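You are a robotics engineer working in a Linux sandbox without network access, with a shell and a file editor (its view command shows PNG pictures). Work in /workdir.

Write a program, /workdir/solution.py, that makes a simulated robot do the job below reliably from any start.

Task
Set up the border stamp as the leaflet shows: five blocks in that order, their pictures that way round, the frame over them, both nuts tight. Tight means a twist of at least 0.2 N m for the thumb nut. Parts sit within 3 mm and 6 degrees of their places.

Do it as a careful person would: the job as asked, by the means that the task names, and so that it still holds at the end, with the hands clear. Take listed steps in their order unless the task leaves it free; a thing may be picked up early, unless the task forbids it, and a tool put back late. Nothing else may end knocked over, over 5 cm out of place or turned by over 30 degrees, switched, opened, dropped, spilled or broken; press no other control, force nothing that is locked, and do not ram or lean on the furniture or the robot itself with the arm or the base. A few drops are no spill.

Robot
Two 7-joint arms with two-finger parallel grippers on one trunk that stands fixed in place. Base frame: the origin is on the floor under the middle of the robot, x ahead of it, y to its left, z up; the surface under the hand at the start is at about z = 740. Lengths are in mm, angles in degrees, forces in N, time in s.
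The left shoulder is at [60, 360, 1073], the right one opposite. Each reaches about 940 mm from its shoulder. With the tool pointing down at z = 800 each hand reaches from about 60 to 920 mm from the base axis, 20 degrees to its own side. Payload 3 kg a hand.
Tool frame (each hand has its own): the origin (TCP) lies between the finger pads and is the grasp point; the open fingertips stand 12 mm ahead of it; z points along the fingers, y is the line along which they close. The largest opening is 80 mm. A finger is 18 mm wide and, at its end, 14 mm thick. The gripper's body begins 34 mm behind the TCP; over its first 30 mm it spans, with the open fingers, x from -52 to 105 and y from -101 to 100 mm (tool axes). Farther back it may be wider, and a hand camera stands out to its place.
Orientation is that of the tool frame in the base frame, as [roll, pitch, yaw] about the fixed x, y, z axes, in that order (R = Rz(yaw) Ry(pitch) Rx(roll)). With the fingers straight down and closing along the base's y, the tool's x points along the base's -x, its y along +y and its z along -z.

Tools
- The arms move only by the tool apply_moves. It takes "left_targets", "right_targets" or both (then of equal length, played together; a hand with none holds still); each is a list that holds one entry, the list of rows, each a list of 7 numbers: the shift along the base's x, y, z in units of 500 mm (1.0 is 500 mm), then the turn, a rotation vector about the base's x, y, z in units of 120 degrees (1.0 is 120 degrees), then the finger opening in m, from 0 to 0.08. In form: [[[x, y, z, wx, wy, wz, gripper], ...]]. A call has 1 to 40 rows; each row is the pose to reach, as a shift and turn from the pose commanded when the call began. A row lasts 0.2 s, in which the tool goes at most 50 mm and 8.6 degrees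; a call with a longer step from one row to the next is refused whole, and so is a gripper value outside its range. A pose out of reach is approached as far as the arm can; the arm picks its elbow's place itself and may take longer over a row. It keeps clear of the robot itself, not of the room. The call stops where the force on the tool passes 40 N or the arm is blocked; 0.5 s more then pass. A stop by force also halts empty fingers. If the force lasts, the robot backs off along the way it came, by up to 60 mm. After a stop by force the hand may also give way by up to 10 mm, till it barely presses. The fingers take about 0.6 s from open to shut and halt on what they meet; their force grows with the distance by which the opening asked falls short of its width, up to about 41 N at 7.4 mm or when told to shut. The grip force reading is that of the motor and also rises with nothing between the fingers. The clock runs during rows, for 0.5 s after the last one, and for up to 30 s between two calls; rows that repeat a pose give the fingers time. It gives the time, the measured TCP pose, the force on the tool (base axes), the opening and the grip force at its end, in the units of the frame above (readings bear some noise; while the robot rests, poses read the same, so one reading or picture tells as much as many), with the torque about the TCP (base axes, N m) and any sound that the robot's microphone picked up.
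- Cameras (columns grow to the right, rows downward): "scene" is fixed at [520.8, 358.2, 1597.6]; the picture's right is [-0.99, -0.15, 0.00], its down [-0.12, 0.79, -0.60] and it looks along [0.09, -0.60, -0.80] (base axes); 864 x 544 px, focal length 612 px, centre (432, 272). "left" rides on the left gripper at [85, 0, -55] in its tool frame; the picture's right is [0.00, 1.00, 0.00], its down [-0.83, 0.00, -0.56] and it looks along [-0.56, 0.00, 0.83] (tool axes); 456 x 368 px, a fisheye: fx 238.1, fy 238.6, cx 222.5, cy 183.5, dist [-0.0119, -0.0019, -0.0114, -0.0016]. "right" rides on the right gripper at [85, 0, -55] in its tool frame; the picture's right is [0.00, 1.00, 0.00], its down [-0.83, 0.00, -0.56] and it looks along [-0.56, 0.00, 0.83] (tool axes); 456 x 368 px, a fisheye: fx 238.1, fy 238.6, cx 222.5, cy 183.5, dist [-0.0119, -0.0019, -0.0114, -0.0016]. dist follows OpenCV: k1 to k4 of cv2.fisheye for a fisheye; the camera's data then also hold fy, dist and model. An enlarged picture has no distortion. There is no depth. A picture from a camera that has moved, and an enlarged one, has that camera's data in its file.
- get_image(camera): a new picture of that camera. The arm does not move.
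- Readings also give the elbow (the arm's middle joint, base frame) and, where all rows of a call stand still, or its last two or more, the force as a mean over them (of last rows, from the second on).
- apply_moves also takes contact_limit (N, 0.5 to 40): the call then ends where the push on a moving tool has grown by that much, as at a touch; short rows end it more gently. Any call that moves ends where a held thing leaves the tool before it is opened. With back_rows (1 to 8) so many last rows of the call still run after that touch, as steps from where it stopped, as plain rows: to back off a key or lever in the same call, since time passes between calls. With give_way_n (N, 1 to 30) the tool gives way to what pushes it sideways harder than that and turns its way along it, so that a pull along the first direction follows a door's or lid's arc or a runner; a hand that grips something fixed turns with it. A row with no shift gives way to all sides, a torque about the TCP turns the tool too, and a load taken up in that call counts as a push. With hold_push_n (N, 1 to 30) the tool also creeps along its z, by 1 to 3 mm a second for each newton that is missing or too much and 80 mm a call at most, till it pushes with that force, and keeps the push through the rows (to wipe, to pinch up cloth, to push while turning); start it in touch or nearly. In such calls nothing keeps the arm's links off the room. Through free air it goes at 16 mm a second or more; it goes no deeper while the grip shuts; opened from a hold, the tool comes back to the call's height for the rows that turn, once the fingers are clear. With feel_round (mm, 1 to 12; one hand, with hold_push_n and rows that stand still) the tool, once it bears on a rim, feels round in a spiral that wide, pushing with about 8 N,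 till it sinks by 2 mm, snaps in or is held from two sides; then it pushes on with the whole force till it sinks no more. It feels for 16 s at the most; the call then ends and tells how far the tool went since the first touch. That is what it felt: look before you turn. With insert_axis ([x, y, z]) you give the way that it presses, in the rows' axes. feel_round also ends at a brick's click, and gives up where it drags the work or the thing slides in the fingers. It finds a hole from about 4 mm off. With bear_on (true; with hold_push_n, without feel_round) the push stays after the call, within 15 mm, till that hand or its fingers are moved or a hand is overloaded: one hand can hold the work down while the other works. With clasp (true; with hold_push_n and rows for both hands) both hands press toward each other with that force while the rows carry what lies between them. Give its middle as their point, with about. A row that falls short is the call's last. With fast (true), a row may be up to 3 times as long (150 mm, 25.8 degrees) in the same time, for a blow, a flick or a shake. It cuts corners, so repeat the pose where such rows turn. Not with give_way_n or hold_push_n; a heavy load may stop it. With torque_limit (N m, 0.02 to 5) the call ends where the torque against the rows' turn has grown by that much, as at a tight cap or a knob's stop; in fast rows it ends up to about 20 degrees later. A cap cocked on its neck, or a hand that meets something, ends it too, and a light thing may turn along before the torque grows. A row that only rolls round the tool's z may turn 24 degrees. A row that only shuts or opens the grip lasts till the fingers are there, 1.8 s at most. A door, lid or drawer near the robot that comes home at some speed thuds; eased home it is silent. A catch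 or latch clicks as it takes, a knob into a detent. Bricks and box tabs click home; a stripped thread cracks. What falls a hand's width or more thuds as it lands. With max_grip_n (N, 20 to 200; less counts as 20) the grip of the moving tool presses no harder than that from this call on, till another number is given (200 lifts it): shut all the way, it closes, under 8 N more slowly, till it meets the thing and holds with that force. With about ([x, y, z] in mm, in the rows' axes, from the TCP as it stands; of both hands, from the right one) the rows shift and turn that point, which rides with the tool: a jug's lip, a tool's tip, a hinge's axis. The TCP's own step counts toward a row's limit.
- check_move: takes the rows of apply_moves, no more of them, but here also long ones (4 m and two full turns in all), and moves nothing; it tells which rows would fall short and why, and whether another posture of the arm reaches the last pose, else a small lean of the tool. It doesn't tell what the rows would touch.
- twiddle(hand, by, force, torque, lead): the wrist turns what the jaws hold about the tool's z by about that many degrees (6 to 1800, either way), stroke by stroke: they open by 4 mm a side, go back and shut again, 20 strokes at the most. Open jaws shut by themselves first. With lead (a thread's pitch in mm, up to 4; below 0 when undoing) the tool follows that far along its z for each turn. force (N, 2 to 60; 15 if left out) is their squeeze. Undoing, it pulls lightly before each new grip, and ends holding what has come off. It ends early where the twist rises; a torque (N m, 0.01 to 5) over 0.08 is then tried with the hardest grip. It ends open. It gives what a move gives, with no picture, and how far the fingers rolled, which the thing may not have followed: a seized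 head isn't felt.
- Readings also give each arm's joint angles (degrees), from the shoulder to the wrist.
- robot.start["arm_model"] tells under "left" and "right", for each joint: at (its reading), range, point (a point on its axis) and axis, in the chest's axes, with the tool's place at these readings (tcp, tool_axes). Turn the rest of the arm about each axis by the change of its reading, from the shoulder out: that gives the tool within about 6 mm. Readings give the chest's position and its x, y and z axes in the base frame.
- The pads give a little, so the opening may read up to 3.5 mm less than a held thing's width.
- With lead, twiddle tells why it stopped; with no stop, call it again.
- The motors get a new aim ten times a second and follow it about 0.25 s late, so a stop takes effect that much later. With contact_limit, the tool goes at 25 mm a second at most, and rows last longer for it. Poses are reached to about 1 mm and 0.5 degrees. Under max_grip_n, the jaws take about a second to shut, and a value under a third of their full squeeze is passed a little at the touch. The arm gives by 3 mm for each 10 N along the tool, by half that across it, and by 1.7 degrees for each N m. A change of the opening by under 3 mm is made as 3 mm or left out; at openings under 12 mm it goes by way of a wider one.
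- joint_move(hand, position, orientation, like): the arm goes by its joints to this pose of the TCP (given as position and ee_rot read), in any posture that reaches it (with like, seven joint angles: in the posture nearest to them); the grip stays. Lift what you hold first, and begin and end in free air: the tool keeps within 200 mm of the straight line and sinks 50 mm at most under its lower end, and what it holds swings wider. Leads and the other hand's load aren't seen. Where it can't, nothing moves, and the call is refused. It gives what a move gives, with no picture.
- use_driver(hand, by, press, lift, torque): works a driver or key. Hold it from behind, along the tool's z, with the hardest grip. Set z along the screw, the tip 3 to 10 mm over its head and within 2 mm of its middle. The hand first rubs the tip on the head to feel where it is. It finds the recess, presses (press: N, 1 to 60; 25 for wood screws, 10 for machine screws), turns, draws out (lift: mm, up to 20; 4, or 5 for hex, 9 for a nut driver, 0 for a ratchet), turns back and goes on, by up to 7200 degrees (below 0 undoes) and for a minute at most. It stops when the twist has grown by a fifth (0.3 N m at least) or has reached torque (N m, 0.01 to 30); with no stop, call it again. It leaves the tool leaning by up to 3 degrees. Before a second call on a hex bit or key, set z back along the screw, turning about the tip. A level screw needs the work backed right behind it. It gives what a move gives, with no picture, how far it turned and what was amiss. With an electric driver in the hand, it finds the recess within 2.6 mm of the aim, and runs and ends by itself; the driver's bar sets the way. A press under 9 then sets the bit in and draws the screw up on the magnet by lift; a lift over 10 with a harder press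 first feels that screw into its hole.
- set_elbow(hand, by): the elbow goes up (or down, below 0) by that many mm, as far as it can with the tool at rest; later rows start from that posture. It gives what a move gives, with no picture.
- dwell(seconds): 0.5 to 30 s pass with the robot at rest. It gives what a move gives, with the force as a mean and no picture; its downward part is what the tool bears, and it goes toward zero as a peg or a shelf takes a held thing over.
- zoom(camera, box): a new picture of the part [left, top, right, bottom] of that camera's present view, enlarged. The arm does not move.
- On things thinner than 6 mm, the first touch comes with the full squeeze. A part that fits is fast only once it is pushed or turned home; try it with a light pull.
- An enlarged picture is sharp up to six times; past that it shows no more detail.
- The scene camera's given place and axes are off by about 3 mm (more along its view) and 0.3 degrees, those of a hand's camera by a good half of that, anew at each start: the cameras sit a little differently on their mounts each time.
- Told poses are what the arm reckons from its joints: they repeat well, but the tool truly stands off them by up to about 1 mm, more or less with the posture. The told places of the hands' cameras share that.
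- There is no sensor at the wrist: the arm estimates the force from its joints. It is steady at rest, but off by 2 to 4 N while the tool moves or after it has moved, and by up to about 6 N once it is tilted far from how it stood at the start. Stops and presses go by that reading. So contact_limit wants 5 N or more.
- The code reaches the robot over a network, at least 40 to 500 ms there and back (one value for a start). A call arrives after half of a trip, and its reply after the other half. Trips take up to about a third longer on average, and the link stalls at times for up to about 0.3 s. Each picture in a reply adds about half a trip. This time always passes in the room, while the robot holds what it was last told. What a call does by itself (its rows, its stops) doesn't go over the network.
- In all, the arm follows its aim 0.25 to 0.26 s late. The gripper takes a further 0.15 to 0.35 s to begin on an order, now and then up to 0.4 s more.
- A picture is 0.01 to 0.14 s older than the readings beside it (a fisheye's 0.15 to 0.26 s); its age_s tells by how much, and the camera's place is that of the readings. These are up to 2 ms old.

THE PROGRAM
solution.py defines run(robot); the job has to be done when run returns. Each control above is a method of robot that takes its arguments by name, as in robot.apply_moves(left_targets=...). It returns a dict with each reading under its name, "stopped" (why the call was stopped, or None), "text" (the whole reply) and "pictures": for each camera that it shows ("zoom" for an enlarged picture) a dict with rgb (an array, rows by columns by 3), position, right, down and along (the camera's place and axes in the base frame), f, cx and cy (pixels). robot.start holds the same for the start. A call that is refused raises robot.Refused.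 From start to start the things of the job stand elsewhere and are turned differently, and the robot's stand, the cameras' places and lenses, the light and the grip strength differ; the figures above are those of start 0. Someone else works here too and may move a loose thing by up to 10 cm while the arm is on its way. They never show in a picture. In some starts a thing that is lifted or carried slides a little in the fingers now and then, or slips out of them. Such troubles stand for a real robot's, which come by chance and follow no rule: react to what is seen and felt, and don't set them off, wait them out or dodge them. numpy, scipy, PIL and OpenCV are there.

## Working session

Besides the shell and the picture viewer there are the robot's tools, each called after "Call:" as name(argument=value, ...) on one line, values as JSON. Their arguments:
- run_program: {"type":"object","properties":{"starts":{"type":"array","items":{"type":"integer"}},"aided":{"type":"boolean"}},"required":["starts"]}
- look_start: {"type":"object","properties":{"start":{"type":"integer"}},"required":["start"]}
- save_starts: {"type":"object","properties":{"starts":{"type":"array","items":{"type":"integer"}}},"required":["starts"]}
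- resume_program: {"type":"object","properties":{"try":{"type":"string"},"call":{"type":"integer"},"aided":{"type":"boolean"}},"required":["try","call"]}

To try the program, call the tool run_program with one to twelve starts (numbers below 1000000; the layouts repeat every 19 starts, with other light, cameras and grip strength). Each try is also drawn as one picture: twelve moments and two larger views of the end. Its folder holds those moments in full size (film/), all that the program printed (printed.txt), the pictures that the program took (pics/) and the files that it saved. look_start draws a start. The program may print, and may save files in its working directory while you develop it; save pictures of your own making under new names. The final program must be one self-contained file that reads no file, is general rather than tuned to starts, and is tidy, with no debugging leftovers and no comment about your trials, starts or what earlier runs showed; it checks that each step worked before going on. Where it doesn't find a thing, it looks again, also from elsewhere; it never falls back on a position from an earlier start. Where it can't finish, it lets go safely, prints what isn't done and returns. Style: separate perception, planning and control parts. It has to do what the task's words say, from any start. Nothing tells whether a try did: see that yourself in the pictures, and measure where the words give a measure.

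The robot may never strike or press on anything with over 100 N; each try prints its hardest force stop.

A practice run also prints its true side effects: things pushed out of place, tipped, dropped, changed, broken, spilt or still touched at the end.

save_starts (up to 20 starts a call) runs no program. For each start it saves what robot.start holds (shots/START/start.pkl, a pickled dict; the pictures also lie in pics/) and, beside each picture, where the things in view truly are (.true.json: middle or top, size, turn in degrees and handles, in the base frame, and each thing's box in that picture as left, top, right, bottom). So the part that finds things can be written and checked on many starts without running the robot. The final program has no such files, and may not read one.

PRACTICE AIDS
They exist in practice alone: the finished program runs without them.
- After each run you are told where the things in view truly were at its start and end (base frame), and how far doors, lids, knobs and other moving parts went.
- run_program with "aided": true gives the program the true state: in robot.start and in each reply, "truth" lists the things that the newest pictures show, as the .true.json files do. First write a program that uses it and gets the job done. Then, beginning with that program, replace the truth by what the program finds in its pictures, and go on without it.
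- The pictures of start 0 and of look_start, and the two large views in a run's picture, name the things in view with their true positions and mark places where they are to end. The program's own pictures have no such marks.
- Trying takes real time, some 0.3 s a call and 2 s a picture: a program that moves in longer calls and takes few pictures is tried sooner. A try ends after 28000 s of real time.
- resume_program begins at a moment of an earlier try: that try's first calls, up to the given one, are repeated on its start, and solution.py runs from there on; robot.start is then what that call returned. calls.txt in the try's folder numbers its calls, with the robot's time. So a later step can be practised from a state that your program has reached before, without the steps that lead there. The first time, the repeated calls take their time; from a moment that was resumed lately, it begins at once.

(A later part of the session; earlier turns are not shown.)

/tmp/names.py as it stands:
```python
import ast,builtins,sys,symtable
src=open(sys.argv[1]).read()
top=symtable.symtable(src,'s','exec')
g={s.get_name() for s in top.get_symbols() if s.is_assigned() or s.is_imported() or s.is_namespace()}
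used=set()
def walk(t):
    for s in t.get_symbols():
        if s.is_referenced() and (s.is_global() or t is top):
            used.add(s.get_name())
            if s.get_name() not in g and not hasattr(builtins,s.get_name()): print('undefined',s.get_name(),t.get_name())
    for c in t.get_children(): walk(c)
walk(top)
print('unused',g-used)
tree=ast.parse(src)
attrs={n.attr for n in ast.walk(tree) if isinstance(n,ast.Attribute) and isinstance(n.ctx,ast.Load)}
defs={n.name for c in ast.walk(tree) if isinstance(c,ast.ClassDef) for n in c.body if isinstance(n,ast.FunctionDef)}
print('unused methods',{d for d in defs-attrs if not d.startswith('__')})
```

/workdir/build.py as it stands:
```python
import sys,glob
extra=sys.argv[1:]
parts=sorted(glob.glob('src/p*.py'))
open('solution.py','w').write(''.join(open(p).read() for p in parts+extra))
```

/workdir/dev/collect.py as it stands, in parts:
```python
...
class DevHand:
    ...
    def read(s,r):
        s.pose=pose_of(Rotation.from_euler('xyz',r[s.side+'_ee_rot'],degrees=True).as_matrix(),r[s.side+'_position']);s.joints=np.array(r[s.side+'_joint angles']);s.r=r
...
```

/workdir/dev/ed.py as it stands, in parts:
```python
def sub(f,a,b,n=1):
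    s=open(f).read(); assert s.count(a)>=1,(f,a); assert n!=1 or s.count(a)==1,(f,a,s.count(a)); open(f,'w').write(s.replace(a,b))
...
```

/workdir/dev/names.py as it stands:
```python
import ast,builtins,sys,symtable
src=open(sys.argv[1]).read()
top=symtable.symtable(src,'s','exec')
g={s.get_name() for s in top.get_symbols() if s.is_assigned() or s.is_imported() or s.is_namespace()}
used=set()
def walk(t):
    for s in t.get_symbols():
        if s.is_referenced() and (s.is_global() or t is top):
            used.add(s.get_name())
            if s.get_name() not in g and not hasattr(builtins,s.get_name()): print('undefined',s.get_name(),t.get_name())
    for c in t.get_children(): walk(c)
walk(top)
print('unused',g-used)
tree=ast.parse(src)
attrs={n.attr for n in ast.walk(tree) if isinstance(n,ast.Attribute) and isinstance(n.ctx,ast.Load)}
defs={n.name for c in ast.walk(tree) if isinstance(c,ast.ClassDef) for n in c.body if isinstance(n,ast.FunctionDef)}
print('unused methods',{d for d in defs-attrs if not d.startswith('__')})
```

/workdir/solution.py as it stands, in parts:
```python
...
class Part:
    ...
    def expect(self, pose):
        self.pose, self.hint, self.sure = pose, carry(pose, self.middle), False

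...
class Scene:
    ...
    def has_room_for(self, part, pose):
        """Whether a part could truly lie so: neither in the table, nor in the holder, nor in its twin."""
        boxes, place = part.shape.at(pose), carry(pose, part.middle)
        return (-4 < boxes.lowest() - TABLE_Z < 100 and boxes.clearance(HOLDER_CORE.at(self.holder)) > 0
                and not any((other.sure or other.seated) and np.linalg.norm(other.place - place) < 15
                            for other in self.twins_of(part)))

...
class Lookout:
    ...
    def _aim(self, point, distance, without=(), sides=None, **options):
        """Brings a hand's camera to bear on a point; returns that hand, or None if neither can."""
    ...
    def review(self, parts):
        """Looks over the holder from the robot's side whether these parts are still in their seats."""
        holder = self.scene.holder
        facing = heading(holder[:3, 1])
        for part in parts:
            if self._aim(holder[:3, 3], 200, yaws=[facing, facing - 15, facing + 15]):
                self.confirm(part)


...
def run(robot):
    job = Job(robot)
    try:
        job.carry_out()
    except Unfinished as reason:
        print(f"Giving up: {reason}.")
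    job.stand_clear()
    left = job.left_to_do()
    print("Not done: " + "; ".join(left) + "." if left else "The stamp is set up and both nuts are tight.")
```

```bash
cd /workdir && cat src/p6_plan.py
```

```text
# ======================================================================================
# Planning: where to look from
# ======================================================================================

# Loose things may lie anywhere up to this height, known or not.
CLUTTER = Boxes.spanning((250, 1500, -1200, 1200, TABLE_Z - 100, TABLE_Z + 47))


def plan_view(arm, pose, point, distance, obstacles, elevation=60.0, earlier=(), yaws=range(-180, 180, 15)):
    """A tool pose near the present one whose camera sees a point, from another side than `earlier`."""
    shape = GRIPPER_BODY + finger_boxes(80)
    present = stance_of(pose)
    options = []
    for yaw, (pitch, slant), stretch in itertools.product(
            yaws, ((0, 20), (0, 30), (0, 42), (12, 22), (-15, 18), (-15, 35), (-30, 25)),
            (1.0, 1.3, 1.7)):
        axes = (turn(Z, yaw) @ turn(Y, pitch) @ DOWN)[:3, :3]
        ray = axes @ (-np.sin(np.radians(slant)), 0.0, np.cos(np.radians(slant)))
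        eye = point - stretch * distance * ray
        tool = pose_of(axes, eye - axes @ CAMERA_MOUNT)
        cost = (abs(wrap(yaw - present[5])) / 90 + abs(90 - slant + pitch - elevation) / 10 + abs(pitch) / 30
                + 5 * (stretch - 1) + sum(max(0.0, 40 - angle_between(eye - point, other - point))
                                          for other in earlier) / 6)
        if arm.within_stretch(tool):
            cost += 8 * obstacles.near(point, 200).hide(eye, point + CORNERS * (12, 12, 5), 12).mean()
            options.append((cost, tool))
    for _, tool in sorted(options, key=lambda option: option[0]):
        if shape.at(tool).clearance(obstacles + CLUTTER) > 18 and arm.solve(tool) is not None:
            return tool
    return None


# ======================================================================================
# Planning: grasps and the steps that bring a part to its seat
# ======================================================================================

APPROACH = 50.0  # the straight way along the fingers to a grasp and back
LIFT = 55.0


@dataclass(eq=False)
class Grasp:
    tool: np.ndarray     # the tool's pose in the part's frame
    width: float
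    cost: float
    seats: bool = False  # whether the part can be put into its seat when held so
    skew: float = 0.0    # the hand comes turned by this much, and the part follows as the fingers shut

    def on(self, pose):
        """The tool's pose for taking a part that lies so."""
        tool = pose @ self.tool
        return turned_about(tool, turn(Z, self.skew), PAD_MIDDLE) if self.skew else tool

    def openings(self):
        return [self.width + 0.5 * abs(self.skew) + play for play in (15, 7)]


@dataclass
class Step:
    """One pick and place; the part goes to `rest` on the table, or into its seat if that is None."""
    part: Part
    side: str
    grasp: Grasp
    opening: float
    rest: np.ndarray | None = None


def block_grasps(holds, pitches, backs=(0, 4, 7)):
    """Grasps round each (frame, width, cost); the fingers shut along that frame's y, at its origin."""
    for (hold, width, cost), pitch, back in itertools.product(holds, pitches, backs):
        tool = hold @ turn(Y, pitch) @ DOWN @ shift(*-PAD_MIDDLE - back * Z)
        by_body = width == BLOCK_WIDTH
        if GRIPPER_BODY.at(tool).clearance(BLOCK) > 4 and (not by_body or (
                carry(tool, PAD_MIDDLE)[2] < 33.5 and finger_boxes(width).at(tool).clearance(BLOCK_FOOT) > 1.5)):
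            yield pitch, Grasp(tool, width, cost + max(back / 8, back - 7))


@cache
def grasps_of(kind):
    """The plain ways to hold a part."""
    grasps = []
    if kind is Block:
        for spin in range(0, 360, 90):
            holds = [(shift(z=height) @ turn(Z, spin), BLOCK_WIDTH, (height - 24) / 8) for height in (24, 29)]
            grasps += [replace(grasp, cost=grasp.cost + abs(pitch) / 40, seats=spin % 180 == 0 and abs(pitch) <= 20)
                       for pitch, grasp in block_grasps(holds, range(-130, 131, 10))]
    elif kind is Nut:
        for symmetry, pitch, back in itertools.product(Nut.symmetries, range(-100, 101, 10), (8, 10.5, 12, 5)):
            tool = shift(z=9) @ symmetry @ turn(Y, pitch) @ DOWN @ shift(z=-back)
            grasps.append(Grasp(tool, Nut.width, abs(pitch) / 25 + abs(back - 8) / 5, abs(pitch) <= 20))
    else:
        for symmetry, along, pitch, roll, back in itertools.product(
                Frame.symmetries, (0, -15, 15, -30, 30), (0, -8, 8), (0, -6, 6), (0.7, 2.0)):
            tool = shift(along) @ symmetry @ turn(Y, pitch) @ turn(X, roll) @ DOWN @ shift(z=-FINGERTIP - back)
            cost = abs(along) / 10 + abs(pitch) / 4 + abs(roll) / 2 + back
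            grasps.append(Grasp(tool, Frame.width, cost, pitch == roll == 0))
    return grasps


@cache
def awkward_grasps_of(kind):
    """Ways to get a part out of a tight or far spot, or off its back."""
    if kind is Block:  # low on its body, by its foot or its ends, and askew
        length = BLOCK_TOP + BLOCK_RELIEF
        holds = [(shift(z=length / 2) @ turn(X, side), length, 2.0) for side in (-90, 90)]
        for spin in range(0, 360, 90):
            holds += [(shift(z=height) @ turn(Z, spin), BLOCK_WIDTH, 0.0) for height in (20, 26)]
            holds.append((shift(z=4) @ turn(Z, spin), 22.0 if spin % 180 else 28.0, 1.0))
        return [replace(grasp, cost=grasp.cost + abs(skew) / 10, skew=skew)
                for _, grasp in block_grasps(holds, range(-180, 180, 10), (0, 4, 7, 11))
                for skew in range(-24, 25, 12)]
    if kind is Nut:  # between its flutes, from the side of its boss, and by its faces
        holds = [(shift(z=9) @ symmetry @ turn(Z, spin), Nut.width, range(-70, 71, 10))
                 for symmetry in Nut.symmetries for spin in (10, 20)]
        holds += [(shift(z=6.5) @ symmetry, Nut.width, range(120, 241, 5)) for symmetry in Nut.symmetries]
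        holds += [(shift(*Nut.middle) @ turn(X, side), NUT_HEIGHT, range(0, 360, 10)) for side in (-90, 90)]
        return [Grasp(hold @ turn(Y, pitch) @ DOWN @ shift(z=-back), width, back / 5)
                for hold, width, pitches in holds for pitch in pitches for back in (7, 10)]
    end = (FRAME_SIZE[0] - FRAME_WINDOW[0]) / 2  # the frame: by one end, with a finger in its window
    holds = [symmetry @ shift(*Frame.middle + (FRAME_SIZE[0] - end) / 2 * X) @ turn(Z, side)
             for symmetry in Frame.symmetries for side in (-90, 90)]
    return [Grasp(hold @ turn(Y, pitch) @ DOWN @ shift(z=depth - FINGERTIP), end, abs(pitch) / 3 - depth / 4)
            for hold in holds for pitch in (0, -6, 6) for depth in (5.0, 1.8, 0.5)]


@cache
def approach_shapes(opening):
    """The room that the fingers and the gripper's body take up on their way to a grasp."""
    return finger_boxes(opening).swept_back(APPROACH), GRIPPER_BODY.swept_back(APPROACH)


def lean_of(tool):
    return angle_between(tool[:3, 2], -Z)


def standing_on_table(part, attitude, spot):
    pose = attitude @ shift(*-part.middle)
    return shift(spot[0], spot[1], TABLE_Z - part.shape.at(pose).lowest()) @ pose


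class Planner:
    """Chooses the next step for a part: into its seat if it can, else by way of the table."""

    FINGER_GAP, BODY_GAP = 2.4, 6.0
    LEEWAY = 1.5     # the gaps may be this much less where nothing else will do
    STEEPEST = 60.0  # the tool leans no more than this

    def __init__(self, scene, arms):
        self.scene, self.arms = scene, arms

    def spare_room(self, tool, opening, obstacles):
        """How much more room than it needs the gripper has at a pose and on its way there."""
        fingers, body = approach_shapes(opening)
        spare = fingers.at(tool).clearance(obstacles.near(tool[:3, 3], 120)) - self.FINGER_GAP
        return spare if spare < -self.LEEWAY else min(spare, body.at(tool).clearance(obstacles) - self.BODY_GAP)

    def reaches(self, side, tool, obstacles):
        arm = self.arms[side]
        for pose in (tool, tool @ shift(z=-APPROACH), shift(z=LIFT) @ tool):
            joints = None if self.scene.bars(pose) else arm.solve(pose)
            if joints is None or arm.forearm_clearance(joints, obstacles) < 0:
                return False
        return True

    def can_work_at(self, side, tool, opening, obstacles):
        return (self.arms[side].within_stretch(tool) and self.spare_room(tool, opening, obstacles) >= 0
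                and self.reaches(side, tool, obstacles))

    def picks(self, side, part, pose, obstacles, grasps, margin=0.0):
        """The grasps that take the part where it lies, the best first, as (grasp, opening)."""
        queue = []
        for number, grasp in enumerate(grasps):
            _, closing, pointing = pose[2, :3] @ grasp.tool[:3, :3]
            lean = np.degrees(np.arccos(np.clip(-pointing, -1.0, 1.0)))
            if lean < self.STEEPEST and abs(closing) < 0.5 and self.arms[side].within_stretch(grasp.on(pose)):
                queue.append((grasp.cost + lean / 30, number, None))
        heapq.heapify(queue)
        while queue:
            cost, number, opening = heapq.heappop(queue)
            grasp = grasps[number]
            tool = grasp.on(pose)
            if opening is None:
                around = obstacles + part.shape.at(pose) if grasp.skew else obstacles
                for narrow, opening in enumerate(grasp.openings()):
                    spare = self.spare_room(tool, opening, around)
                    if spare >= margin:
                        heapq.heappush(queue, (cost + narrow + max(0.0, 3 - spare) / 3, number, opening))
                        break
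            elif self.reaches(side, tool, obstacles):
                yield grasp, opening

    def seat_for(self, side, part, held, obstacles):
        """The seat for a part that lies so in the hand, with the camera on the holder's right."""
        holder = self.scene.holder
        seat = max(part.seats(holder), key=lambda seat: (seat @ invert(held))[:3, 0] @ holder[:3, 0])
        tool = seat @ invert(held)
        fits = tool[:3, 0] @ holder[:3, 0] > 0.8 and self.can_work_at(side, tool, part.width + 12, obstacles)
        return seat if fits else None

    def straight_to_seat(self, part, pose, obstacles):
        grasps = [grasp for grasp in grasps_of(type(part)) if grasp.seats]
        for side in self.arms:
            for grasp, opening in self.picks(side, part, pose, obstacles, grasps):
                if self.seat_for(side, part, invert(grasp.tool), self.scene.fixtures()) is not None:
                    return Step(part, side, grasp, opening)
        return None

    def free_spots(self, part, near):
        """Places on the table in front of the mat with room for the part, the nearest first."""
        spots = [carry(self.scene.holder, (x, y, TABLE_Z - HOLDER_Z + 10))
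                 for x in range(-300, 301, 50) for y in (-185, -235, -285)]
        others = Boxes()
        for other in self.scene.parts:
            if other is not part and other.pose is not None:
                others += other.boxes()
        gaps = others.distance(np.array(spots))
        spots = [spot for spot, gap in zip(spots, gaps) if gap > 55 and spot[0] > 390]
        return sorted(spots, key=lambda spot: np.linalg.norm(spot - near))[:7:2] or spots

    def rest_for(self, side, part, held, opening, attitude, pose, obstacles, suits=lambda rest: True):
        """Where the hand can let go of a part so that it settles in this attitude; None if nowhere."""
        closing = invert(held)[:3, 1]
        most = 25 if attitude[2, 2] > 0.9 else 15  # from this lean it still rocks back
        for lean in sorted(range(-most, most + 1, 5), key=abs):
            leaning = attitude @ turn(closing, lean)
            tool = standing_on_table(part, leaning, (0, 0)) @ invert(held)
            if (lean_of(tool) < self.STEEPEST and abs(tool[2, 1]) < 0.5
                    and finger_boxes(opening).at(tool).lowest() > TABLE_Z + 0.4
                    and GRIPPER_BODY.at(tool).lowest() > TABLE_Z + self.BODY_GAP):
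                break
        else:
            return None
        present = heading((pose @ invert(held))[:3, 1]) - heading(tool[:3, 1])
        for spot, change in itertools.product(self.free_spots(part, carry(pose, part.middle)),
                                              sorted(range(-180, 180, 20), key=abs)):
            spin = turn(Z, present + change)
            rest = standing_on_table(part, spin @ leaning, spot)
            if (part.shape.at(shift(z=25) @ rest).clearance(obstacles) > 12
                    and part.shape.at(shift(z=3) @ rest).clearance(obstacles) > 4.5
                    and self.can_work_at(side, rest @ invert(held), opening, obstacles)
                    and suits(standing_on_table(part, spin @ attitude, spot))):
                return rest
        return None

    def by_way_of_table(self, part, pose, obstacles, grasps, attitudes, suits=lambda rest: True, margin=0.0):
        for side in self.arms:
            for grasp, opening in self.picks(side, part, pose, obstacles, grasps, margin):
                for attitude in attitudes:
                    rest = self.rest_for(side, part, invert(grasp.tool), opening, attitude, pose, obstacles, suits)
                    if rest is not None:
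                        return Step(part, side, grasp, opening, rest)
        return None

    def step_aside(self, part):
        """A step that lays the part on the table, from where its way on is as short as can be."""
        obstacles, plain = self.scene.obstacles(without=[part]), grasps_of(type(part))
        turns = [half + error for half in ((0,) if part.oriented else (0, 180)) for error in (-12, 12, -4, 4)]
        upright = [attitude for attitude in part.attitudes if attitude[2, 2] > 0.9]
        lying = [attitude for attitude in part.attitudes if abs(attitude[2, 2]) < 0.9]

        def can_be_seated(rest):
            return all(self.straight_to_seat(part, shift(off) @ turned_in_place(rest, turn(Z, angle)), obstacles)
                       for angle in turns for off in (-5, 5))

        def can_be_stood_up(rest):
            return self.by_way_of_table(part, rest, obstacles, plain, upright) is not None

        steps = (self.by_way_of_table(part, part.pose, obstacles, grasps, attitudes, suits)
                 for grasps in (plain, awkward_grasps_of(type(part)))
                 for attitudes, suits in ((upright, can_be_seated), (lying, can_be_stood_up)))
        return next(filter(None, steps), None)

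    def step_into_the_open(self, part):
        """A step that lays the part down anyhow where there is more room to get at it."""
        obstacles, grasps = self.scene.obstacles(without=[part]), grasps_of(type(part)) + awkward_grasps_of(type(part))
        steps = (self.by_way_of_table(part, part.pose, obstacles, grasps, part.attitudes[::-1], margin=margin)
                 for margin in (0.0, -self.LEEWAY))
        return next(filter(None, steps), None)

    def freeing_step(self, part):
        """A step that takes the part, or another that is in its way, to a better place; None if there is none."""
        return self.step_aside(part) or self.clearing_step(part) or self.step_into_the_open(part)

    def next_step(self, part):
        """The step that takes a part nearer to its seat, or another out of its way; None if there is none."""
        intruder = self.scene.part_over_seat_of(part)
        if intruder is not None:
            return self.step_aside(intruder)
        obstacles = self.scene.obstacles(without=[part])
        step = self.straight_to_seat(part, part.pose, obstacles) if part.is_ready_to_seat() else None
        return step or self.freeing_step(part)

    def can_take(self, part, obstacles, margin=0.0):
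        return any(next(self.picks(side, part, part.pose, obstacles, grasps_of(type(part)), margin), None)
                   for side in self.arms)

    def would_be_shut_in(self, part, earlier):
        """Whether the parts that are seated before it would keep the hand from this one."""
        obstacles = self.scene.obstacles(without=[part], seated=earlier)
        if isinstance(part, Frame):
            return self.straight_to_seat(part, part.pose, obstacles) is None
        return not self.can_take(part, obstacles, margin=1.5)

    def clearing_step(self, part):
        """A step that lays aside a loose part of the job that keeps the hand from this one, or None."""
        loose = [other for other in self.scene.parts
                 if other is not part and other.seat is not None and not (other.seated or other.threaded)
                 and other.pose is not None
                 and np.linalg.norm(other.place - part.place) < 200
                 and self.can_take(other, self.scene.obstacles(without=[other]))]
        loose.sort(key=lambda other: np.linalg.norm(other.place - part.place))
        for count in range(1, len(loose) + 1):
            if self.can_take(part, self.scene.obstacles(without=[part] + loose[:count])):
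                return self.step_aside(loose[count - 1])
        return None

    def rest_as_held(self, side, part, held, opening, planned):
        """A pose on the table for the part in the hand, like the planned one if there is any."""
        obstacles = self.scene.obstacles(without=[part])
        attitudes = part.attitudes
        if planned is not None:
            tool = planned @ invert(held)
            if (finger_boxes(opening).at(tool).lowest() > TABLE_Z - 1.0
                    and self.spare_room(tool, opening, obstacles) > -self.LEEWAY
                    and self.reaches(side, tool, obstacles)):
                return planned
            attitudes = sorted(attitudes, key=lambda attitude: -attitude[2, :3] @ planned[2, :3])
        rests = (self.rest_for(side, part, held, opening, attitude, part.pose, obstacles) for attitude in attitudes)
        return next((rest for rest in rests if rest is not None), None)
```

```bash
cd /workdir && cat src/p7_control.py
```

```text
# ======================================================================================
# Control: one hand and its camera
# ======================================================================================

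class Mishap(Exception):
    """Something went wrong that another attempt may put right."""


class Hand:
    """Moves one arm, works its gripper and takes its pictures."""

    def __init__(self, robot, side):
        self.robot, self.side = robot, side
        self.arm = ArmModel(robot.start, side)
        self.opening = 80.0
        self._note(robot.start)
        picture = robot.start["pictures"][side]
        self.camera = Camera(picture)
        self._first_view, self._first_pose = View(picture, self.camera), self.pose

    def _note(self, reply):
        def reading(name):
            return np.array(reply[f"{self.side}_{name}"], float)

        axes = Rotation.from_euler("xyz", reading("ee_rot"), degrees=True).as_matrix()
        self.pose = pose_of(axes, reading("position"))
        self.joints, self.width = reading("joint angles"), float(reading("width"))
        self.stopped = reply.get("stopped") or ""

    def shape(self):
        return GRIPPER_BODY + finger_boxes(self.width)

    def follow(self, poses, **options):
        """Runs through the poses, one a row; tells whether nothing stopped it."""
        for k in range(0, len(poses), 20):
            rows = [[*((pose[:3, 3] - self.pose[:3, 3]) / 500).tolist(),
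                     *(rotation_vector(pose[:3, :3] @ self.pose[:3, :3].T) / 120).tolist(),
                     self.opening / 1000] for pose in poses[k:k + 20]]
            self._note(self.robot.apply_moves(**{f"{self.side}_targets": [rows]}, **options))
            if self.stopped or pose_gap(self.pose, poses[k:k + 20][-1])[0] > 15:
                return False
        return True

    def glide(self, target, step=20.0, rest=2, **options):
        """Goes straight to a pose close by."""
        return self.follow(straight_rows(self.pose, target, step) + [target] * rest, **options)

    def settle(self, target):
        """Takes out what is left of the way to a pose in free air."""
        for _ in range(3):
            distance, angle = pose_gap(self.pose, target)
            if distance < 0.2 and angle < 0.15:
                break
            self.glide(target)

    def ease_to(self, target, step=4.0, push=8.0):
        """Goes straight to a pose or until it touches something; returns how far short it ends."""
        self.glide(target, step, rest=0, contact_limit=push)
        return pose_gap(self.pose, target)[0]

    def feel_for_hole(self, radius):
        self.follow([self.pose] * 3, hold_push_n=9, feel_round=radius, insert_axis=[0, 0, -1])

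    def change_posture(self, target):
        """Goes by the joints to the posture that the arm's model has for a pose."""
        angles = Rotation.from_matrix(target[:3, :3]).as_euler("xyz", degrees=True)
        self._note(self.robot.joint_move(hand=self.side, position=target[:3, 3].tolist(),
                                         orientation=angles.tolist(), like=self.arm.solve(target).tolist()))

    def set_opening(self, opening):
        self.opening = float(opening)
        self.follow([self.pose] * 3)

    def screw_down(self, angle):
        """Runs the nut between the fingers down its thread; tells whether it stopped short of this angle."""
        self._note(self.robot.twiddle(hand=self.side, by=min(angle, 1080.0), force=15, lead=STUD_PITCH))
        self.opening = self.width
        return bool(self.stopped)

    def meets_torque(self, torque, angle):
        """Turns what the fingers hold by up to this angle, clockwise from above; tells if it takes this torque."""
        self.follow([self.pose @ turn(Z, part * angle) for part in np.linspace(0.05, 1, 20)], torque_limit=torque)
        return "torque grew" in self.stopped

    def look(self, load=Boxes()):
        reply = self.robot.get_image(camera=self.side)
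        return View(reply["pictures"][self.side], self.camera, self.shape().at(self.pose) + load)

    def zoom(self, point, field, others=Boxes()):
        """An enlarged picture of a field this wide round a point."""
        lens = self._first_view
        point = carry(self._first_pose @ invert(self.pose), point)
        half = float(np.clip(field / 2 / lens.pixel_size(point), 30, lens.size.min() / 2 - 1))
        middle = np.clip(lens.project(point), half, lens.size - half)
        box = [int(edge) for edge in np.r_[middle - half, middle + half]]
        reply = self.robot.zoom(camera=self.side, box=box)
        return View(reply["pictures"]["zoom"], self.camera, self.shape().at(self.pose), others)


# ======================================================================================
# Control: moving through the scene, one hand at a time
# ======================================================================================

class Mover:
    """Works the hand in use. `load` is the part in it and `held` that part's pose in the tool frame."""

    def __init__(self, robot, scene):
        self.scene = scene
        self.hands = {side: Hand(robot, side) for side in PARKED}
        self.hand = self.hands["left"]
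        self.load = self.held = self.grip_width = None

    def use(self, side):
        if side != self.hand.side:
            self.park()
            self.hand = self.hands[side]
        return self.hand

    def park(self):
        self.travel(PARKED[self.hand.side])

    def travel(self, target):
        """Goes to a pose through free air."""
        hand = self.hand
        if max(pose_gap(hand.pose, target)) < 1.0:
            return
        shape = GRIPPER_BODY + finger_boxes(max(hand.width, hand.opening))
        if self.load is not None:
            shape += self.load.shape.at(self.held)
        keep_outs = [(self.scene.obstacles(without=[self.load]), 18.0), (CLUTTER, 4.0)]
        rows = plan_route(hand.arm, hand.pose, hand.joints, target, shape, keep_outs)
        if rows is None:
            raise Mishap("there is no free way for the hand")
        hand.follow(rows + [target] * 2)
        self.check_load()
        if hand.stopped:
            raise Mishap(f"the hand was stopped on its way: {hand.stopped}")
        if max(pose_gap(hand.pose, target)) > 4.0:
            self.scene.barred.append(target)
            self._recover_posture(target)
            raise Mishap("the arm fell short of its aim")

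    def _recover_posture(self, target):
        hand = self.hand
        high = pose_of(target[:3, :3], PARKED[hand.side][:3, 3] + 100 * X)
        if hand.pose[2, 3] < TABLE_Z + 200:
            hand.glide(shift(z=TABLE_Z + 200 - hand.pose[2, 3]) @ hand.pose)
        if hand.arm.solve(high) is not None:
            hand.change_posture(high)

    def check_load(self):
        """Notes where the load was last, and raises a Mishap if it has left the fingers."""
        part, hand = self.load, self.hand
        if part is not None:
            part.pose = hand.pose @ self.held
            if abs(hand.width - self.grip_width) > 6 or "left the tool" in hand.stopped:
                self.load = None
                self.scene.note_fall(part)
                hand.set_opening(self.grip_width + 12)  # the fingers may have shut on something else
                raise Mishap(f"the {part.name} has slipped out of the fingers")

    def reach_for(self, tool):
        """Goes along the fingers to a grasp; backs off and raises a Mishap if something is in the way."""
        hand, before = self.hand, tool @ shift(z=-25)
        if hand.ease_to(before, step=10) < 3.0:
            hand.settle(before)
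            if hand.ease_to(tool) < 2.5:
                return
        hand.glide(tool @ shift(z=-APPROACH))
        raise Mishap("the fingers met something on their way to a grasp")

    def grip(self, part, width):
        """Shuts the fingers on a part; lets go and raises a Mishap if they don't come to this width."""
        opening = self.hand.opening
        self.hand.set_opening(0)
        part.sure = False
        if abs(self.hand.width - width) > 3.5:
            self.let_go(opening)
            raise Mishap(f"the fingers did not get a proper hold of the {part.name}")

    def pick_up(self, part, pose, width):
        """Grips the part, which comes to this pose as the fingers shut, and lifts it."""
        hand = self.hand
        held = invert(hand.pose) @ pose
        self.grip(part, width)
        self.load, self.held, self.grip_width, part.seated = part, held, hand.width, False
        hand.glide(shift(z=LIFT) @ hand.pose, step=12)
        self.check_load()

    def let_go(self, opening):
        self.load = None
        self.hand.set_opening(opening)
        self.hand.glide(self.hand.pose @ shift(z=-APPROACH), step=12)

    def lower_to(self, tool, start, step=2.0):
        """Takes the load straight down to a tool pose until it bears; returns how much too high it stays."""
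        hand, above = self.hand, shift(z=start) @ tool
        if hand.ease_to(above, step=5) < 3.0:
            hand.settle(above)
            self.check_load()
            hand.ease_to(shift(z=-3) @ tool, step, push=7)
        self.check_load()
        return hand.pose[2, 3] - tool[2, 3]

    def rise(self):
        """Goes straight up, out of reach of whatever lies about."""
        hand = self.hand
        height = TABLE_Z + 130 - hand.pose[2, 3]
        if height > 0:
            hand.glide(shift(z=height) @ hand.pose, step=12)
```

```bash
cd /workdir && cat dev/ed.py | head -20 && python3 - <<'EOF'
exec(open('dev/ed.py').read())
sub(S,"(other.sure or other.seated) and np.linalg.norm(other.place - place) < 15","(other.sure or other.seated) and np.linalg.norm(other.hint - place) < 15")
sub(T,"""        for part in parts:
            if self._aim(holder[:3, 3], 200,""","""        for part in parts:
            if part.pose is None:
                part.expect(holder @ part.seat)
            if self._aim(holder[:3, 3], 200,""")
sub(T,"""        print(f"Giving up: {reason}.")
""","""        print(f"Giving up: {reason}.")
    except Exception as error:  # whatever it is, the hands still have to let go and stand clear
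        print(f"Giving up on an unforeseen error: {error!r}.")
""")
EOF
python3 build.py && awk 'length>120' solution.py; python3 dev/names.py solution.py; diff -r src dev/src_030; grep -n "truth\|open(\|pickle\|import " solution.py; md5sum solution.py
```

```text
def sub(f,a,b,n=1):
    s=open(f).read(); assert s.count(a)>=1,(f,a); assert n!=1 or s.count(a)==1,(f,a,s.count(a)); open(f,'w').write(s.replace(a,b))
def between(f,a,b,new):
    s=open(f).read(); i=s.index(a); j=s.index(b,i) if b else len(s); open(f,'w').write(s[:i]+new+s[j:])
H,G,K,V,S,A,P,C,T=[f'src/{n}.py' for n in 'p0_head p1_geometry p2_parts p3_vision p4_scene p5_arm p6_plan p7_control p8_task'.split()]
D='dev/trace.py'
unused {'run'}
unused methods set()
diff -r src/p4_scene.py dev/src_030/p4_scene.py
244c244
<                 and not any((other.sure or other.seated) and np.linalg.norm(other.hint - place) < 15
---
>                 and not any((other.sure or other.seated) and np.linalg.norm(other.place - place) < 15
diff -r src/p8_task.py dev/src_030/p8_task.py
275,276d274
<             if part.pose is None:
<                 part.expect(holder @ part.seat)
549,550d546
<     except Exception as error:  # whatever it is, the hands still have to let go and stand clear
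<         print(f"Giving up on an unforeseen error: {error!r}.")
3:import heapq
4:import itertools
5:from dataclasses import dataclass, replace
6:from functools import cache, cached_property
8:import cv2
9:import numpy as np
10:from scipy import ndimage
11:from scipy.spatial.transform import Rotation
1662:    def step_into_the_open(self, part):
1671:        return self.step_aside(part) or self.clearing_step(part) or self.step_into_the_open(part)
8b1982650c4daebbb958f07f161df909  solution.py
```

```bash
cd /workdir && rm -rf dev/src_031 && cp -r src dev/src_031
```

```text
(no output)
```

Call:
run_program(starts=[100,101,102,103,104,105,106,107,108,109,110,111], aided=false)

```text
start 100: the program ran to its end; ended at 1037 s after 500 calls; force stops 0; side effects: none; picture: runs/031_start100/film.png
truly, at the start (base frame, mm): orange carrot block middle [539.0, -430.0, 767.0], turned -74.0 degrees; yellow flower block middle [756.0, 13.0, 767.0], turned -19.0 degrees; pink rabbit block middle [605.0, -342.0, 767.0], turned 154.0 degrees; blue egg block middle [709.0, 76.0, 767.0], turned -31.0 degrees; red heart block middle [707.0, -147.0, 767.0], turned -127.0 degrees; clamp frame middle [566.0, -149.0, 759.0], turned -90.0 degrees; thumb nut middle [702.0, -261.0, 754.0], turned -136.0 degrees; thumb nut middle [512.0, -308.0, 747.0], turned 85.0 degrees; stamp holder middle [648.0, -149.0, 779.0], turned -90.0 degrees; stamp kit board middle [648.0, -149.0, 763.0], turned -90.0 degrees; green star block middle [653.0, -329.0, 767.0], turned -90.0 degrees; stamp leaflet middle [925.0, -127.0, 873.0], turned -98.0 degrees
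truly, at the end (base frame, mm): orange carrot block middle [651.0, -98.0, 805.0], turned -90.0 degrees; yellow flower block middle [651.0, -124.0, 805.0], turned -90.0 degrees; pink rabbit block middle [650.0, -149.0, 805.0], turned -90.0 degrees; blue egg block middle [650.0, -176.0, 805.0], turned -90.0 degrees; red heart block middle [650.0, -201.0, 805.0], turned -90.0 degrees; clamp frame middle [650.0, -150.0, 795.0], turned -90.0 degrees; thumb nut middle [651.0, -50.0, 805.0], turned -65.0 degrees; thumb nut middle [650.0, -250.0, 805.0], turned 59.0 degrees; green star block middle [655.0, -329.0, 767.0], turned -90.0 degrees
Trying again, as the pink block lies otherwise than it did.
Trying again, as the pink block lies otherwise than it did.
Trying again, as the pink block lies otherwise than it did.
Trying again, as the red block has slipped out of the fingers.
The stamp is set up and both nuts are tight.

start 101: the program ran to its end; ended at 940 s after 383 calls; force stops 0; side effects: none; picture: runs/031_start101/film.png
truly, at the start (base frame, mm): orange carrot block middle [785.0, -435.0, 767.0], turned 71.0 degrees; yellow flower block middle [791.0, -110.0, 767.0], turned 171.0 degrees; pink rabbit block middle [712.0, -430.0, 767.0], turned 18.0 degrees; blue egg block middle [729.0, 57.0, 767.0], turned -131.0 degrees; red heart block middle [772.0, -14.0, 767.0], turned 82.0 degrees; clamp frame middle [616.0, -199.0, 759.0], turned -90.0 degrees; thumb nut middle [597.0, -16.0, 754.0], turned -38.0 degrees; thumb nut middle [652.0, -515.0, 754.0], turned 169.0 degrees; green star block middle [703.0, -379.0, 767.0], turned -90.0 degrees; stamp holder middle [698.0, -199.0, 779.0], turned -90.0 degrees; stamp kit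 board middle [698.0, -199.0, 763.0], turned -90.0 degrees
truly, at the end (base frame, mm): orange carrot block middle [698.0, -147.0, 805.0], turned -90.0 degrees; yellow flower block middle [698.0, -173.0, 805.0], turned 90.0 degrees; pink rabbit block middle [698.0, -199.0, 805.0], turned -89.0 degrees; blue egg block middle [698.0, -225.0, 805.0], turned -90.0 degrees; red heart block middle [698.0, -251.0, 805.0], turned -90.0 degrees; clamp frame middle [698.0, -199.0, 795.0], turned -90.0 degrees; thumb nut middle [697.0, -99.0, 805.0], turned 32.0 degrees; thumb nut middle [698.0, -299.0, 805.0], turned -154.0 degrees; green star block middle [703.0, -379.0, 767.0], turned -90.0 degrees
The stamp is set up and both nuts are tight.

start 102: the program ran to its end; ended at 873 s after 411 calls; force stops 0; side effects: none; picture: runs/031_start102/film.png
truly, at the start (base frame, mm): orange carrot block middle [739.0, -386.0, 767.0], turned 150.0 degrees; yellow flower block middle [630.0, 42.0, 767.0], turned 160.0 degrees; pink rabbit block middle [586.0, -405.0, 767.0], turned 23.0 degrees; blue egg block middle [787.0, -57.0, 760.0], turned 156.0 degrees; red heart block middle [681.0, 201.0, 763.0], turned 154.0 degrees; clamp frame middle [566.0, -149.0, 759.0], turned -90.0 degrees; thumb nut middle [555.0, 145.0, 754.0], turned 157.0 degrees; thumb nut middle [704.0, -306.0, 754.0], turned 133.0 degrees; green star block middle [653.0, -329.0, 767.0], turned -90.0 degrees; stamp holder middle [648.0, -149.0, 779.0], turned -90.0 degrees; stamp kit board middle [648.0, -149.0, 763.0], turned -90.0 degrees
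truly, at the end (base frame, mm): orange carrot block middle [648.0, -98.0, 805.0], turned -90.0 degrees; yellow flower block middle [648.0, -124.0, 805.0], turned 90.0 degrees; pink rabbit block middle [648.0, -150.0, 805.0], turned -90.0 degrees; blue egg block middle [648.0, -176.0, 805.0], turned -90.0 degrees; red heart block middle [648.0, -202.0, 805.0], turned -89.0 degrees; clamp frame middle [648.0, -149.0, 795.0], turned -90.0 degrees; thumb nut middle [648.0, -50.0, 805.0], turned 172.0 degrees; thumb nut middle [648.0, -250.0, 805.0], turned 24.0 degrees; green star block middle [653.0, -329.0, 767.0], turned -90.0 degrees
The stamp is set up and both nuts are tight.

start 103: the program ran to its end; ended at 642 s after 358 calls; force stops 7, the hardest at 53 N; side effects: none; picture: runs/031_start103/film.png
truly, at the start (base frame, mm): orange carrot block middle [734.0, -272.0, 767.0], turned -164.0 degrees; yellow flower block middle [658.0, 53.0, 767.0], turned -29.0 degrees; pink rabbit block middle [611.0, -384.0, 767.0], turned -46.0 degrees; blue egg block middle [788.0, -131.0, 760.0], turned 77.0 degrees; red heart block middle [668.0, 146.0, 767.0], turned 22.0 degrees; clamp frame middle [566.0, -149.0, 759.0], turned -90.0 degrees; thumb nut middle [577.0, 147.0, 754.0], turned 81.0 degrees; thumb nut middle [715.0, -356.0, 754.0], turned -56.0 degrees; green star block middle [653.0, -329.0, 767.0], turned -90.0 degrees; stamp holder middle [648.0, -149.0, 779.0], turned -90.0 degrees; stamp kit board middle [648.0, -149.0, 763.0], turned -90.0 degrees
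truly, at the end (base frame, mm): orange carrot block middle [502.0, -83.0, 842.0], turned -73.0 degrees; yellow flower block middle [509.0, -107.0, 837.0], turned -73.0 degrees; pink rabbit block middle [517.0, -132.0, 832.0], turned -73.0 degrees; blue egg block middle [524.0, -156.0, 826.0], turned -73.0 degrees; red heart block middle [532.0, -180.0, 821.0], turned -73.0 degrees; clamp frame middle [517.0, -129.0, 823.0], turned -73.0 degrees; thumb nut middle [488.0, -39.0, 858.0], turned 176.0 degrees; thumb nut middle [546.0, -225.0, 812.0], turned 76.0 degrees; green star block middle [574.0, -319.0, 767.0], turned -78.0 degrees; stamp holder middle [518.0, -126.0, 807.0], turned -73.0 degrees; stamp kit board middle [531.0, -144.0, 763.0], turned -78.0 degrees
Trying again, as the fingers did not get a proper hold of the right nut.
Trying again, as the left nut does not go into its seat.
Trying again, as the hand was stopped on its way: stopped in row 5 (right hand): the force on the tool passed its limit at 42 N (the readings are from after the stop); the commanded pose is now the measured one.
Trying again, as the hand was stopped on its way: stopped in row 3 (right hand): the force on the tool passed its limit at 53 N (the readings are from after the stop); the commanded pose is now the measured one.
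Trying again, as the hand was stopped on its way: stopped in row 2 (right hand): the force on the tool passed its limit at 40 N (the readings are from after the stop); the commanded pose is now the measured one.
Trying again, as the hand was stopped on its way: stopped in row 2 (right hand): the force on the tool passed its limit at 40 N (the readings are from after the stop); the commanded pose is now the measured one.
Trying again, as the hand was stopped on its way: stopped in row 2 (right hand): the force on the tool passed its limit at 40 N (the readings are from after the stop); the commanded pose is now the measured one.
Trying again, as the hand was stopped on its way: stopped in row 2 (right hand): the force on the tool passed its limit at 40 N (the readings are from after the stop); the commanded pose is now the measured one.
Trying again, as the hand was stopped on its way: stopped in row 2 (right hand): the force on the tool passed its limit at 40 N (the readings are from after the stop); the commanded pose is now the measured one.
Giving up: could not put the left nut down.
Not done: the left nut is not in its place; the right nut is not tight; the left nut is not tight.

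start 104: the program ran to its end; ended at 992 s after 402 calls; force stops 0; side effects: none; picture: runs/031_start104/film.png
truly, at the start (base frame, mm): orange carrot block middle [583.0, -463.0, 767.0], turned -11.0 degrees; yellow flower block middle [728.0, -198.0, 767.0], turned -109.0 degrees; pink rabbit block middle [508.0, -118.0, 760.0], turned -171.0 degrees; blue egg block middle [711.0, -13.0, 767.0], turned -51.0 degrees; red heart block middle [717.0, 113.0, 767.0], turned -16.0 degrees; clamp frame middle [566.0, -149.0, 759.0], turned -90.0 degrees; thumb nut middle [554.0, 64.0, 754.0], turned -130.0 degrees; thumb nut middle [533.0, -294.0, 754.0], turned -38.0 degrees; green star block middle [653.0, -329.0, 767.0], turned -90.0 degrees; stamp holder middle [648.0, -149.0, 779.0], turned -90.0 degrees; stamp kit board middle [648.0, -149.0, 763.0], turned -90.0 degrees; stamp leaflet middle [929.0, -216.0, 873.0], turned -90.0 degrees
truly, at the end (base frame, mm): orange carrot block middle [648.0, -98.0, 805.0], turned -90.0 degrees; yellow flower block middle [648.0, -124.0, 805.0], turned -90.0 degrees; pink rabbit block middle [648.0, -150.0, 805.0], turned -90.0 degrees; blue egg block middle [648.0, -176.0, 805.0], turned -90.0 degrees; red heart block middle [648.0, -202.0, 805.0], turned -90.0 degrees; clamp frame middle [648.0, -151.0, 795.0], turned -90.0 degrees; thumb nut middle [648.0, -50.0, 805.0], turned -91.0 degrees; thumb nut middle [648.0, -250.0, 805.0], turned 5.0 degrees; green star block middle [653.0, -329.0, 767.0], turned -90.0 degrees
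The stamp is set up and both nuts are tight.

start 105: the program ran to its end; ended at 1124 s after 482 calls; force stops 0; side effects: none; picture: runs/031_start105/film.png
truly, at the start (base frame, mm): orange carrot block middle [741.0, -418.0, 767.0], turned -152.0 degrees; yellow flower block middle [798.0, -183.0, 767.0], turned 2.0 degrees; pink rabbit block middle [762.0, -236.0, 767.0], turned 124.0 degrees; blue egg block middle [850.0, 32.0, 751.0], turned 36.0 degrees; red heart block middle [752.0, -178.0, 767.0], turned 56.0 degrees; clamp frame middle [616.0, -149.0, 759.0], turned -90.0 degrees; thumb nut middle [646.0, 130.0, 754.0], turned 47.0 degrees; thumb nut middle [701.0, -488.0, 748.0], turned 0.0 degrees; green star block middle [703.0, -329.0, 767.0], turned -90.0 degrees; stamp holder middle [698.0, -149.0, 779.0], turned -90.0 degrees
truly, at the end (base frame, mm): orange carrot block middle [700.0, -98.0, 805.0], turned -90.0 degrees; yellow flower block middle [700.0, -124.0, 805.0], turned 90.0 degrees; pink rabbit block middle [700.0, -150.0, 805.0], turned -91.0 degrees; blue egg block middle [700.0, -176.0, 805.0], turned -90.0 degrees; red heart block middle [700.0, -201.0, 805.0], turned -90.0 degrees; clamp frame middle [699.0, -150.0, 795.0], turned -90.0 degrees; thumb nut middle [700.0, -50.0, 805.0], turned 87.0 degrees; thumb nut middle [700.0, -250.0, 805.0], turned -59.0 degrees; green star block middle [704.0, -329.0, 767.0], turned -90.0 degrees
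Trying again, as the blue block cannot be made out in the fingers.
Trying again, as the blue block lies otherwise than it did.
The stamp is set up and both nuts are tight.

start 106: the program ran to its end; ended at 876 s after 379 calls; force stops 0; side effects: none; picture: runs/031_start106/film.png
truly, at the start (base frame, mm): orange carrot block middle [661.0, -469.0, 767.0], turned 60.0 degrees; yellow flower block middle [794.0, -211.0, 760.0], turned -155.0 degrees; pink rabbit block middle [709.0, -295.0, 767.0], turned -105.0 degrees; blue egg block middle [718.0, -180.0, 767.0], turned -7.0 degrees; red heart block middle [757.0, -5.0, 767.0], turned -168.0 degrees; clamp frame middle [566.0, -149.0, 759.0], turned -90.0 degrees; thumb nut middle [600.0, 4.0, 754.0], turned 86.0 degrees; thumb nut middle [543.0, -438.0, 754.0], turned -105.0 degrees; green star block middle [653.0, -329.0, 767.0], turned -90.0 degrees; stamp holder middle [648.0, -149.0, 779.0], turned -90.0 degrees; stamp kit board middle [648.0, -149.0, 763.0], turned -90.0 degrees
truly, at the end (base frame, mm): orange carrot block middle [648.0, -98.0, 805.0], turned -90.0 degrees; yellow flower block middle [648.0, -124.0, 805.0], turned -90.0 degrees; pink rabbit block middle [648.0, -150.0, 805.0], turned -90.0 degrees; blue egg block middle [648.0, -176.0, 805.0], turned -90.0 degrees; red heart block middle [648.0, -202.0, 805.0], turned -90.0 degrees; clamp frame middle [649.0, -150.0, 795.0], turned -90.0 degrees; thumb nut middle [648.0, -50.0, 805.0], turned 55.0 degrees; thumb nut middle [648.0, -250.0, 805.0], turned -71.0 degrees; green star block middle [653.0, -329.0, 767.0], turned -90.0 degrees
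The stamp is set up and both nuts are tight.

start 107: the program ran to its end; ended at 899 s after 427 calls; force stops 0; side effects: none; picture: runs/031_start107/film.png
truly, at the start (base frame, mm): orange carrot block middle [745.0, -323.0, 767.0], turned 171.0 degrees; yellow flower block middle [785.0, 0.0, 760.0], turned 162.0 degrees; pink rabbit block middle [488.0, -394.0, 752.0], turned 67.0 degrees; blue egg block middle [728.0, -155.0, 767.0], turned -121.0 degrees; red heart block middle [712.0, -40.0, 767.0], turned -136.0 degrees; clamp frame middle [566.0, -249.0, 759.0], turned -90.0 degrees; thumb nut middle [617.0, -56.0, 754.0], turned -142.0 degrees; thumb nut middle [606.0, -402.0, 754.0], turned 171.0 degrees; stamp holder middle [648.0, -249.0, 779.0], turned -90.0 degrees; green star block middle [653.0, -429.0, 767.0], turned -90.0 degrees; stamp kit board middle [648.0, -249.0, 763.0], turned -90.0 degrees
truly, at the end (base frame, mm): orange carrot block middle [648.0, -198.0, 805.0], turned -90.0 degrees; yellow flower block middle [649.0, -224.0, 805.0], turned -90.0 degrees; pink rabbit block middle [648.0, -249.0, 805.0], turned -90.0 degrees; blue egg block middle [648.0, -275.0, 805.0], turned -90.0 degrees; red heart block middle [648.0, -301.0, 805.0], turned -90.0 degrees; clamp frame middle [648.0, -249.0, 795.0], turned 90.0 degrees; thumb nut middle [648.0, -149.0, 805.0], turned -153.0 degrees; thumb nut middle [648.0, -349.0, 805.0], turned -153.0 degrees; green star block middle [653.0, -429.0, 767.0], turned -90.0 degrees; stamp holder middle [648.0, -249.0, 779.0], turned -90.0 degrees; stamp kit board middle [648.0, -249.0, 763.0], turned -90.0 degrees
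The stamp is set up and both nuts are tight.

start 108: the program ran to its end; ended at 911 s after 443 calls; force stops 0; side effects: none; picture: runs/031_start108/film.png
truly, at the start (base frame, mm): orange carrot block middle [789.0, -282.0, 767.0], turned -179.0 degrees; yellow flower block middle [814.0, -85.0, 767.0], turned 134.0 degrees; pink rabbit block middle [753.0, -435.0, 767.0], turned -38.0 degrees; blue egg block middle [725.0, 137.0, 767.0], turned -26.0 degrees; red heart block middle [768.0, 210.0, 751.0], turned 27.0 degrees; clamp frame middle [616.0, -149.0, 759.0], turned -90.0 degrees; thumb nut middle [653.0, 10.0, 754.0], turned -2.0 degrees; thumb nut middle [837.0, -304.0, 747.0], turned 71.0 degrees; green star block middle [703.0, -329.0, 767.0], turned -90.0 degrees; stamp holder middle [698.0, -149.0, 779.0], turned -90.0 degrees; stamp kit board middle [698.0, -149.0, 763.0], turned -90.0 degrees
truly, at the end (base frame, mm): orange carrot block middle [700.0, -98.0, 805.0], turned -90.0 degrees; yellow flower block middle [699.0, -123.0, 805.0], turned 90.0 degrees; pink rabbit block middle [699.0, -149.0, 805.0], turned -90.0 degrees; blue egg block middle [699.0, -175.0, 805.0], turned -90.0 degrees; red heart block middle [699.0, -201.0, 805.0], turned -91.0 degrees; clamp frame middle [699.0, -149.0, 795.0], turned -90.0 degrees; thumb nut middle [700.0, -49.0, 805.0], turned -38.0 degrees; thumb nut middle [698.0, -249.0, 805.0], turned 115.0 degrees; green star block middle [704.0, -329.0, 767.0], turned -90.0 degrees
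Trying again, as the red block lies otherwise than it did.
The stamp is set up and both nuts are tight.

start 109: the program ran to its end; ended at 997 s after 458 calls; force stops 0; side effects: none; picture: runs/031_start109/film.png
truly, at the start (base frame, mm): orange carrot block middle [618.0, -471.0, 767.0], turned 177.0 degrees; yellow flower block middle [654.0, 198.0, 760.0], turned 99.0 degrees; pink rabbit block middle [643.0, -390.0, 767.0], turned -32.0 degrees; blue egg block middle [740.0, -103.0, 767.0], turned 69.0 degrees; red heart block middle [807.0, 130.0, 752.0], turned 100.0 degrees; clamp frame middle [566.0, -149.0, 759.0], turned -90.0 degrees; thumb nut middle [597.0, 114.0, 754.0], turned 41.0 degrees; thumb nut middle [529.0, -362.0, 754.0], turned 137.0 degrees; green star block middle [653.0, -329.0, 767.0], turned -90.0 degrees; stamp holder middle [648.0, -149.0, 779.0], turned -90.0 degrees; stamp kit board middle [648.0, -149.0, 763.0], turned -90.0 degrees
truly, at the end (base frame, mm): orange carrot block middle [649.0, -98.0, 805.0], turned -90.0 degrees; yellow flower block middle [649.0, -123.0, 805.0], turned 90.0 degrees; pink rabbit block middle [649.0, -149.0, 805.0], turned -90.0 degrees; blue egg block middle [649.0, -175.0, 805.0], turned -90.0 degrees; red heart block middle [649.0, -201.0, 805.0], turned -90.0 degrees; clamp frame middle [649.0, -149.0, 795.0], turned -90.0 degrees; thumb nut middle [649.0, -49.0, 805.0], turned 91.0 degrees; thumb nut middle [649.0, -249.0, 805.0], turned -142.0 degrees; green star block middle [654.0, -329.0, 767.0], turned -90.0 degrees
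The stamp is set up and both nuts are tight.

start 110: the program ran to its end; ended at 964 s after 481 calls; force stops 0; side effects: none; picture: runs/031_start110/film.png
truly, at the start (base frame, mm): orange carrot block middle [598.0, -414.0, 767.0], turned 178.0 degrees; yellow flower block middle [813.0, -148.0, 752.0], turned -91.0 degrees; pink rabbit block middle [779.0, -458.0, 764.0], turned -46.0 degrees; blue egg block middle [726.0, -63.0, 767.0], turned 161.0 degrees; red heart block middle [657.0, 94.0, 767.0], turned 72.0 degrees; clamp frame middle [566.0, -199.0, 759.0], turned -90.0 degrees; thumb nut middle [616.0, -41.0, 754.0], turned -80.0 degrees; thumb nut middle [706.0, -525.0, 754.0], turned 16.0 degrees; green star block middle [653.0, -379.0, 767.0], turned -90.0 degrees; stamp holder middle [648.0, -199.0, 779.0], turned -90.0 degrees; stamp kit board middle [648.0, -199.0, 763.0], turned -90.0 degrees
truly, at the end (base frame, mm): orange carrot block middle [649.0, -148.0, 805.0], turned -90.0 degrees; yellow flower block middle [649.0, -174.0, 805.0], turned -90.0 degrees; pink rabbit block middle [649.0, -200.0, 805.0], turned -90.0 degrees; blue egg block middle [649.0, -226.0, 805.0], turned -90.0 degrees; red heart block middle [649.0, -251.0, 805.0], turned -90.0 degrees; clamp frame middle [649.0, -200.0, 795.0], turned 90.0 degrees; thumb nut middle [649.0, -100.0, 805.0], turned -153.0 degrees; thumb nut middle [648.0, -300.0, 805.0], turned 59.0 degrees; green star block middle [654.0, -379.0, 767.0], turned -90.0 degrees; stamp holder middle [649.0, -200.0, 779.0], turned -90.0 degrees
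The stamp is set up and both nuts are tight.

start 111: the program ran to its end; ended at 955 s after 457 calls; force stops 0; side effects: none; picture: runs/031_start111/film.png
truly, at the start (base frame, mm): orange carrot block middle [845.0, -271.0, 761.0], turned -91.0 degrees; yellow flower block middle [691.0, 106.0, 767.0], turned -84.0 degrees; pink rabbit block middle [748.0, -400.0, 767.0], turned -38.0 degrees; blue egg block middle [768.0, 117.0, 767.0], turned 158.0 degrees; red heart block middle [800.0, -99.0, 767.0], turned -16.0 degrees; clamp frame middle [616.0, -199.0, 759.0], turned -90.0 degrees; thumb nut middle [633.0, 10.0, 754.0], turned 71.0 degrees; thumb nut middle [775.0, -310.0, 754.0], turned 119.0 degrees; green star block middle [703.0, -379.0, 767.0], turned -90.0 degrees; stamp holder middle [698.0, -199.0, 779.0], turned -90.0 degrees; stamp kit board middle [698.0, -199.0, 763.0], turned -90.0 degrees
truly, at the end (base frame, mm): orange carrot block middle [699.0, -147.0, 805.0], turned -90.0 degrees; yellow flower block middle [699.0, -174.0, 805.0], turned -90.0 degrees; pink rabbit block middle [699.0, -199.0, 805.0], turned -90.0 degrees; blue egg block middle [699.0, -225.0, 805.0], turned -90.0 degrees; red heart block middle [699.0, -251.0, 805.0], turned -91.0 degrees; clamp frame middle [699.0, -200.0, 795.0], turned 90.0 degrees; thumb nut middle [700.0, -99.0, 805.0], turned 56.0 degrees; thumb nut middle [699.0, -299.0, 805.0], turned 13.0 degrees; green star block middle [703.0, -379.0, 767.0], turned -90.0 degrees
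The stamp is set up and both nuts are tight.
```

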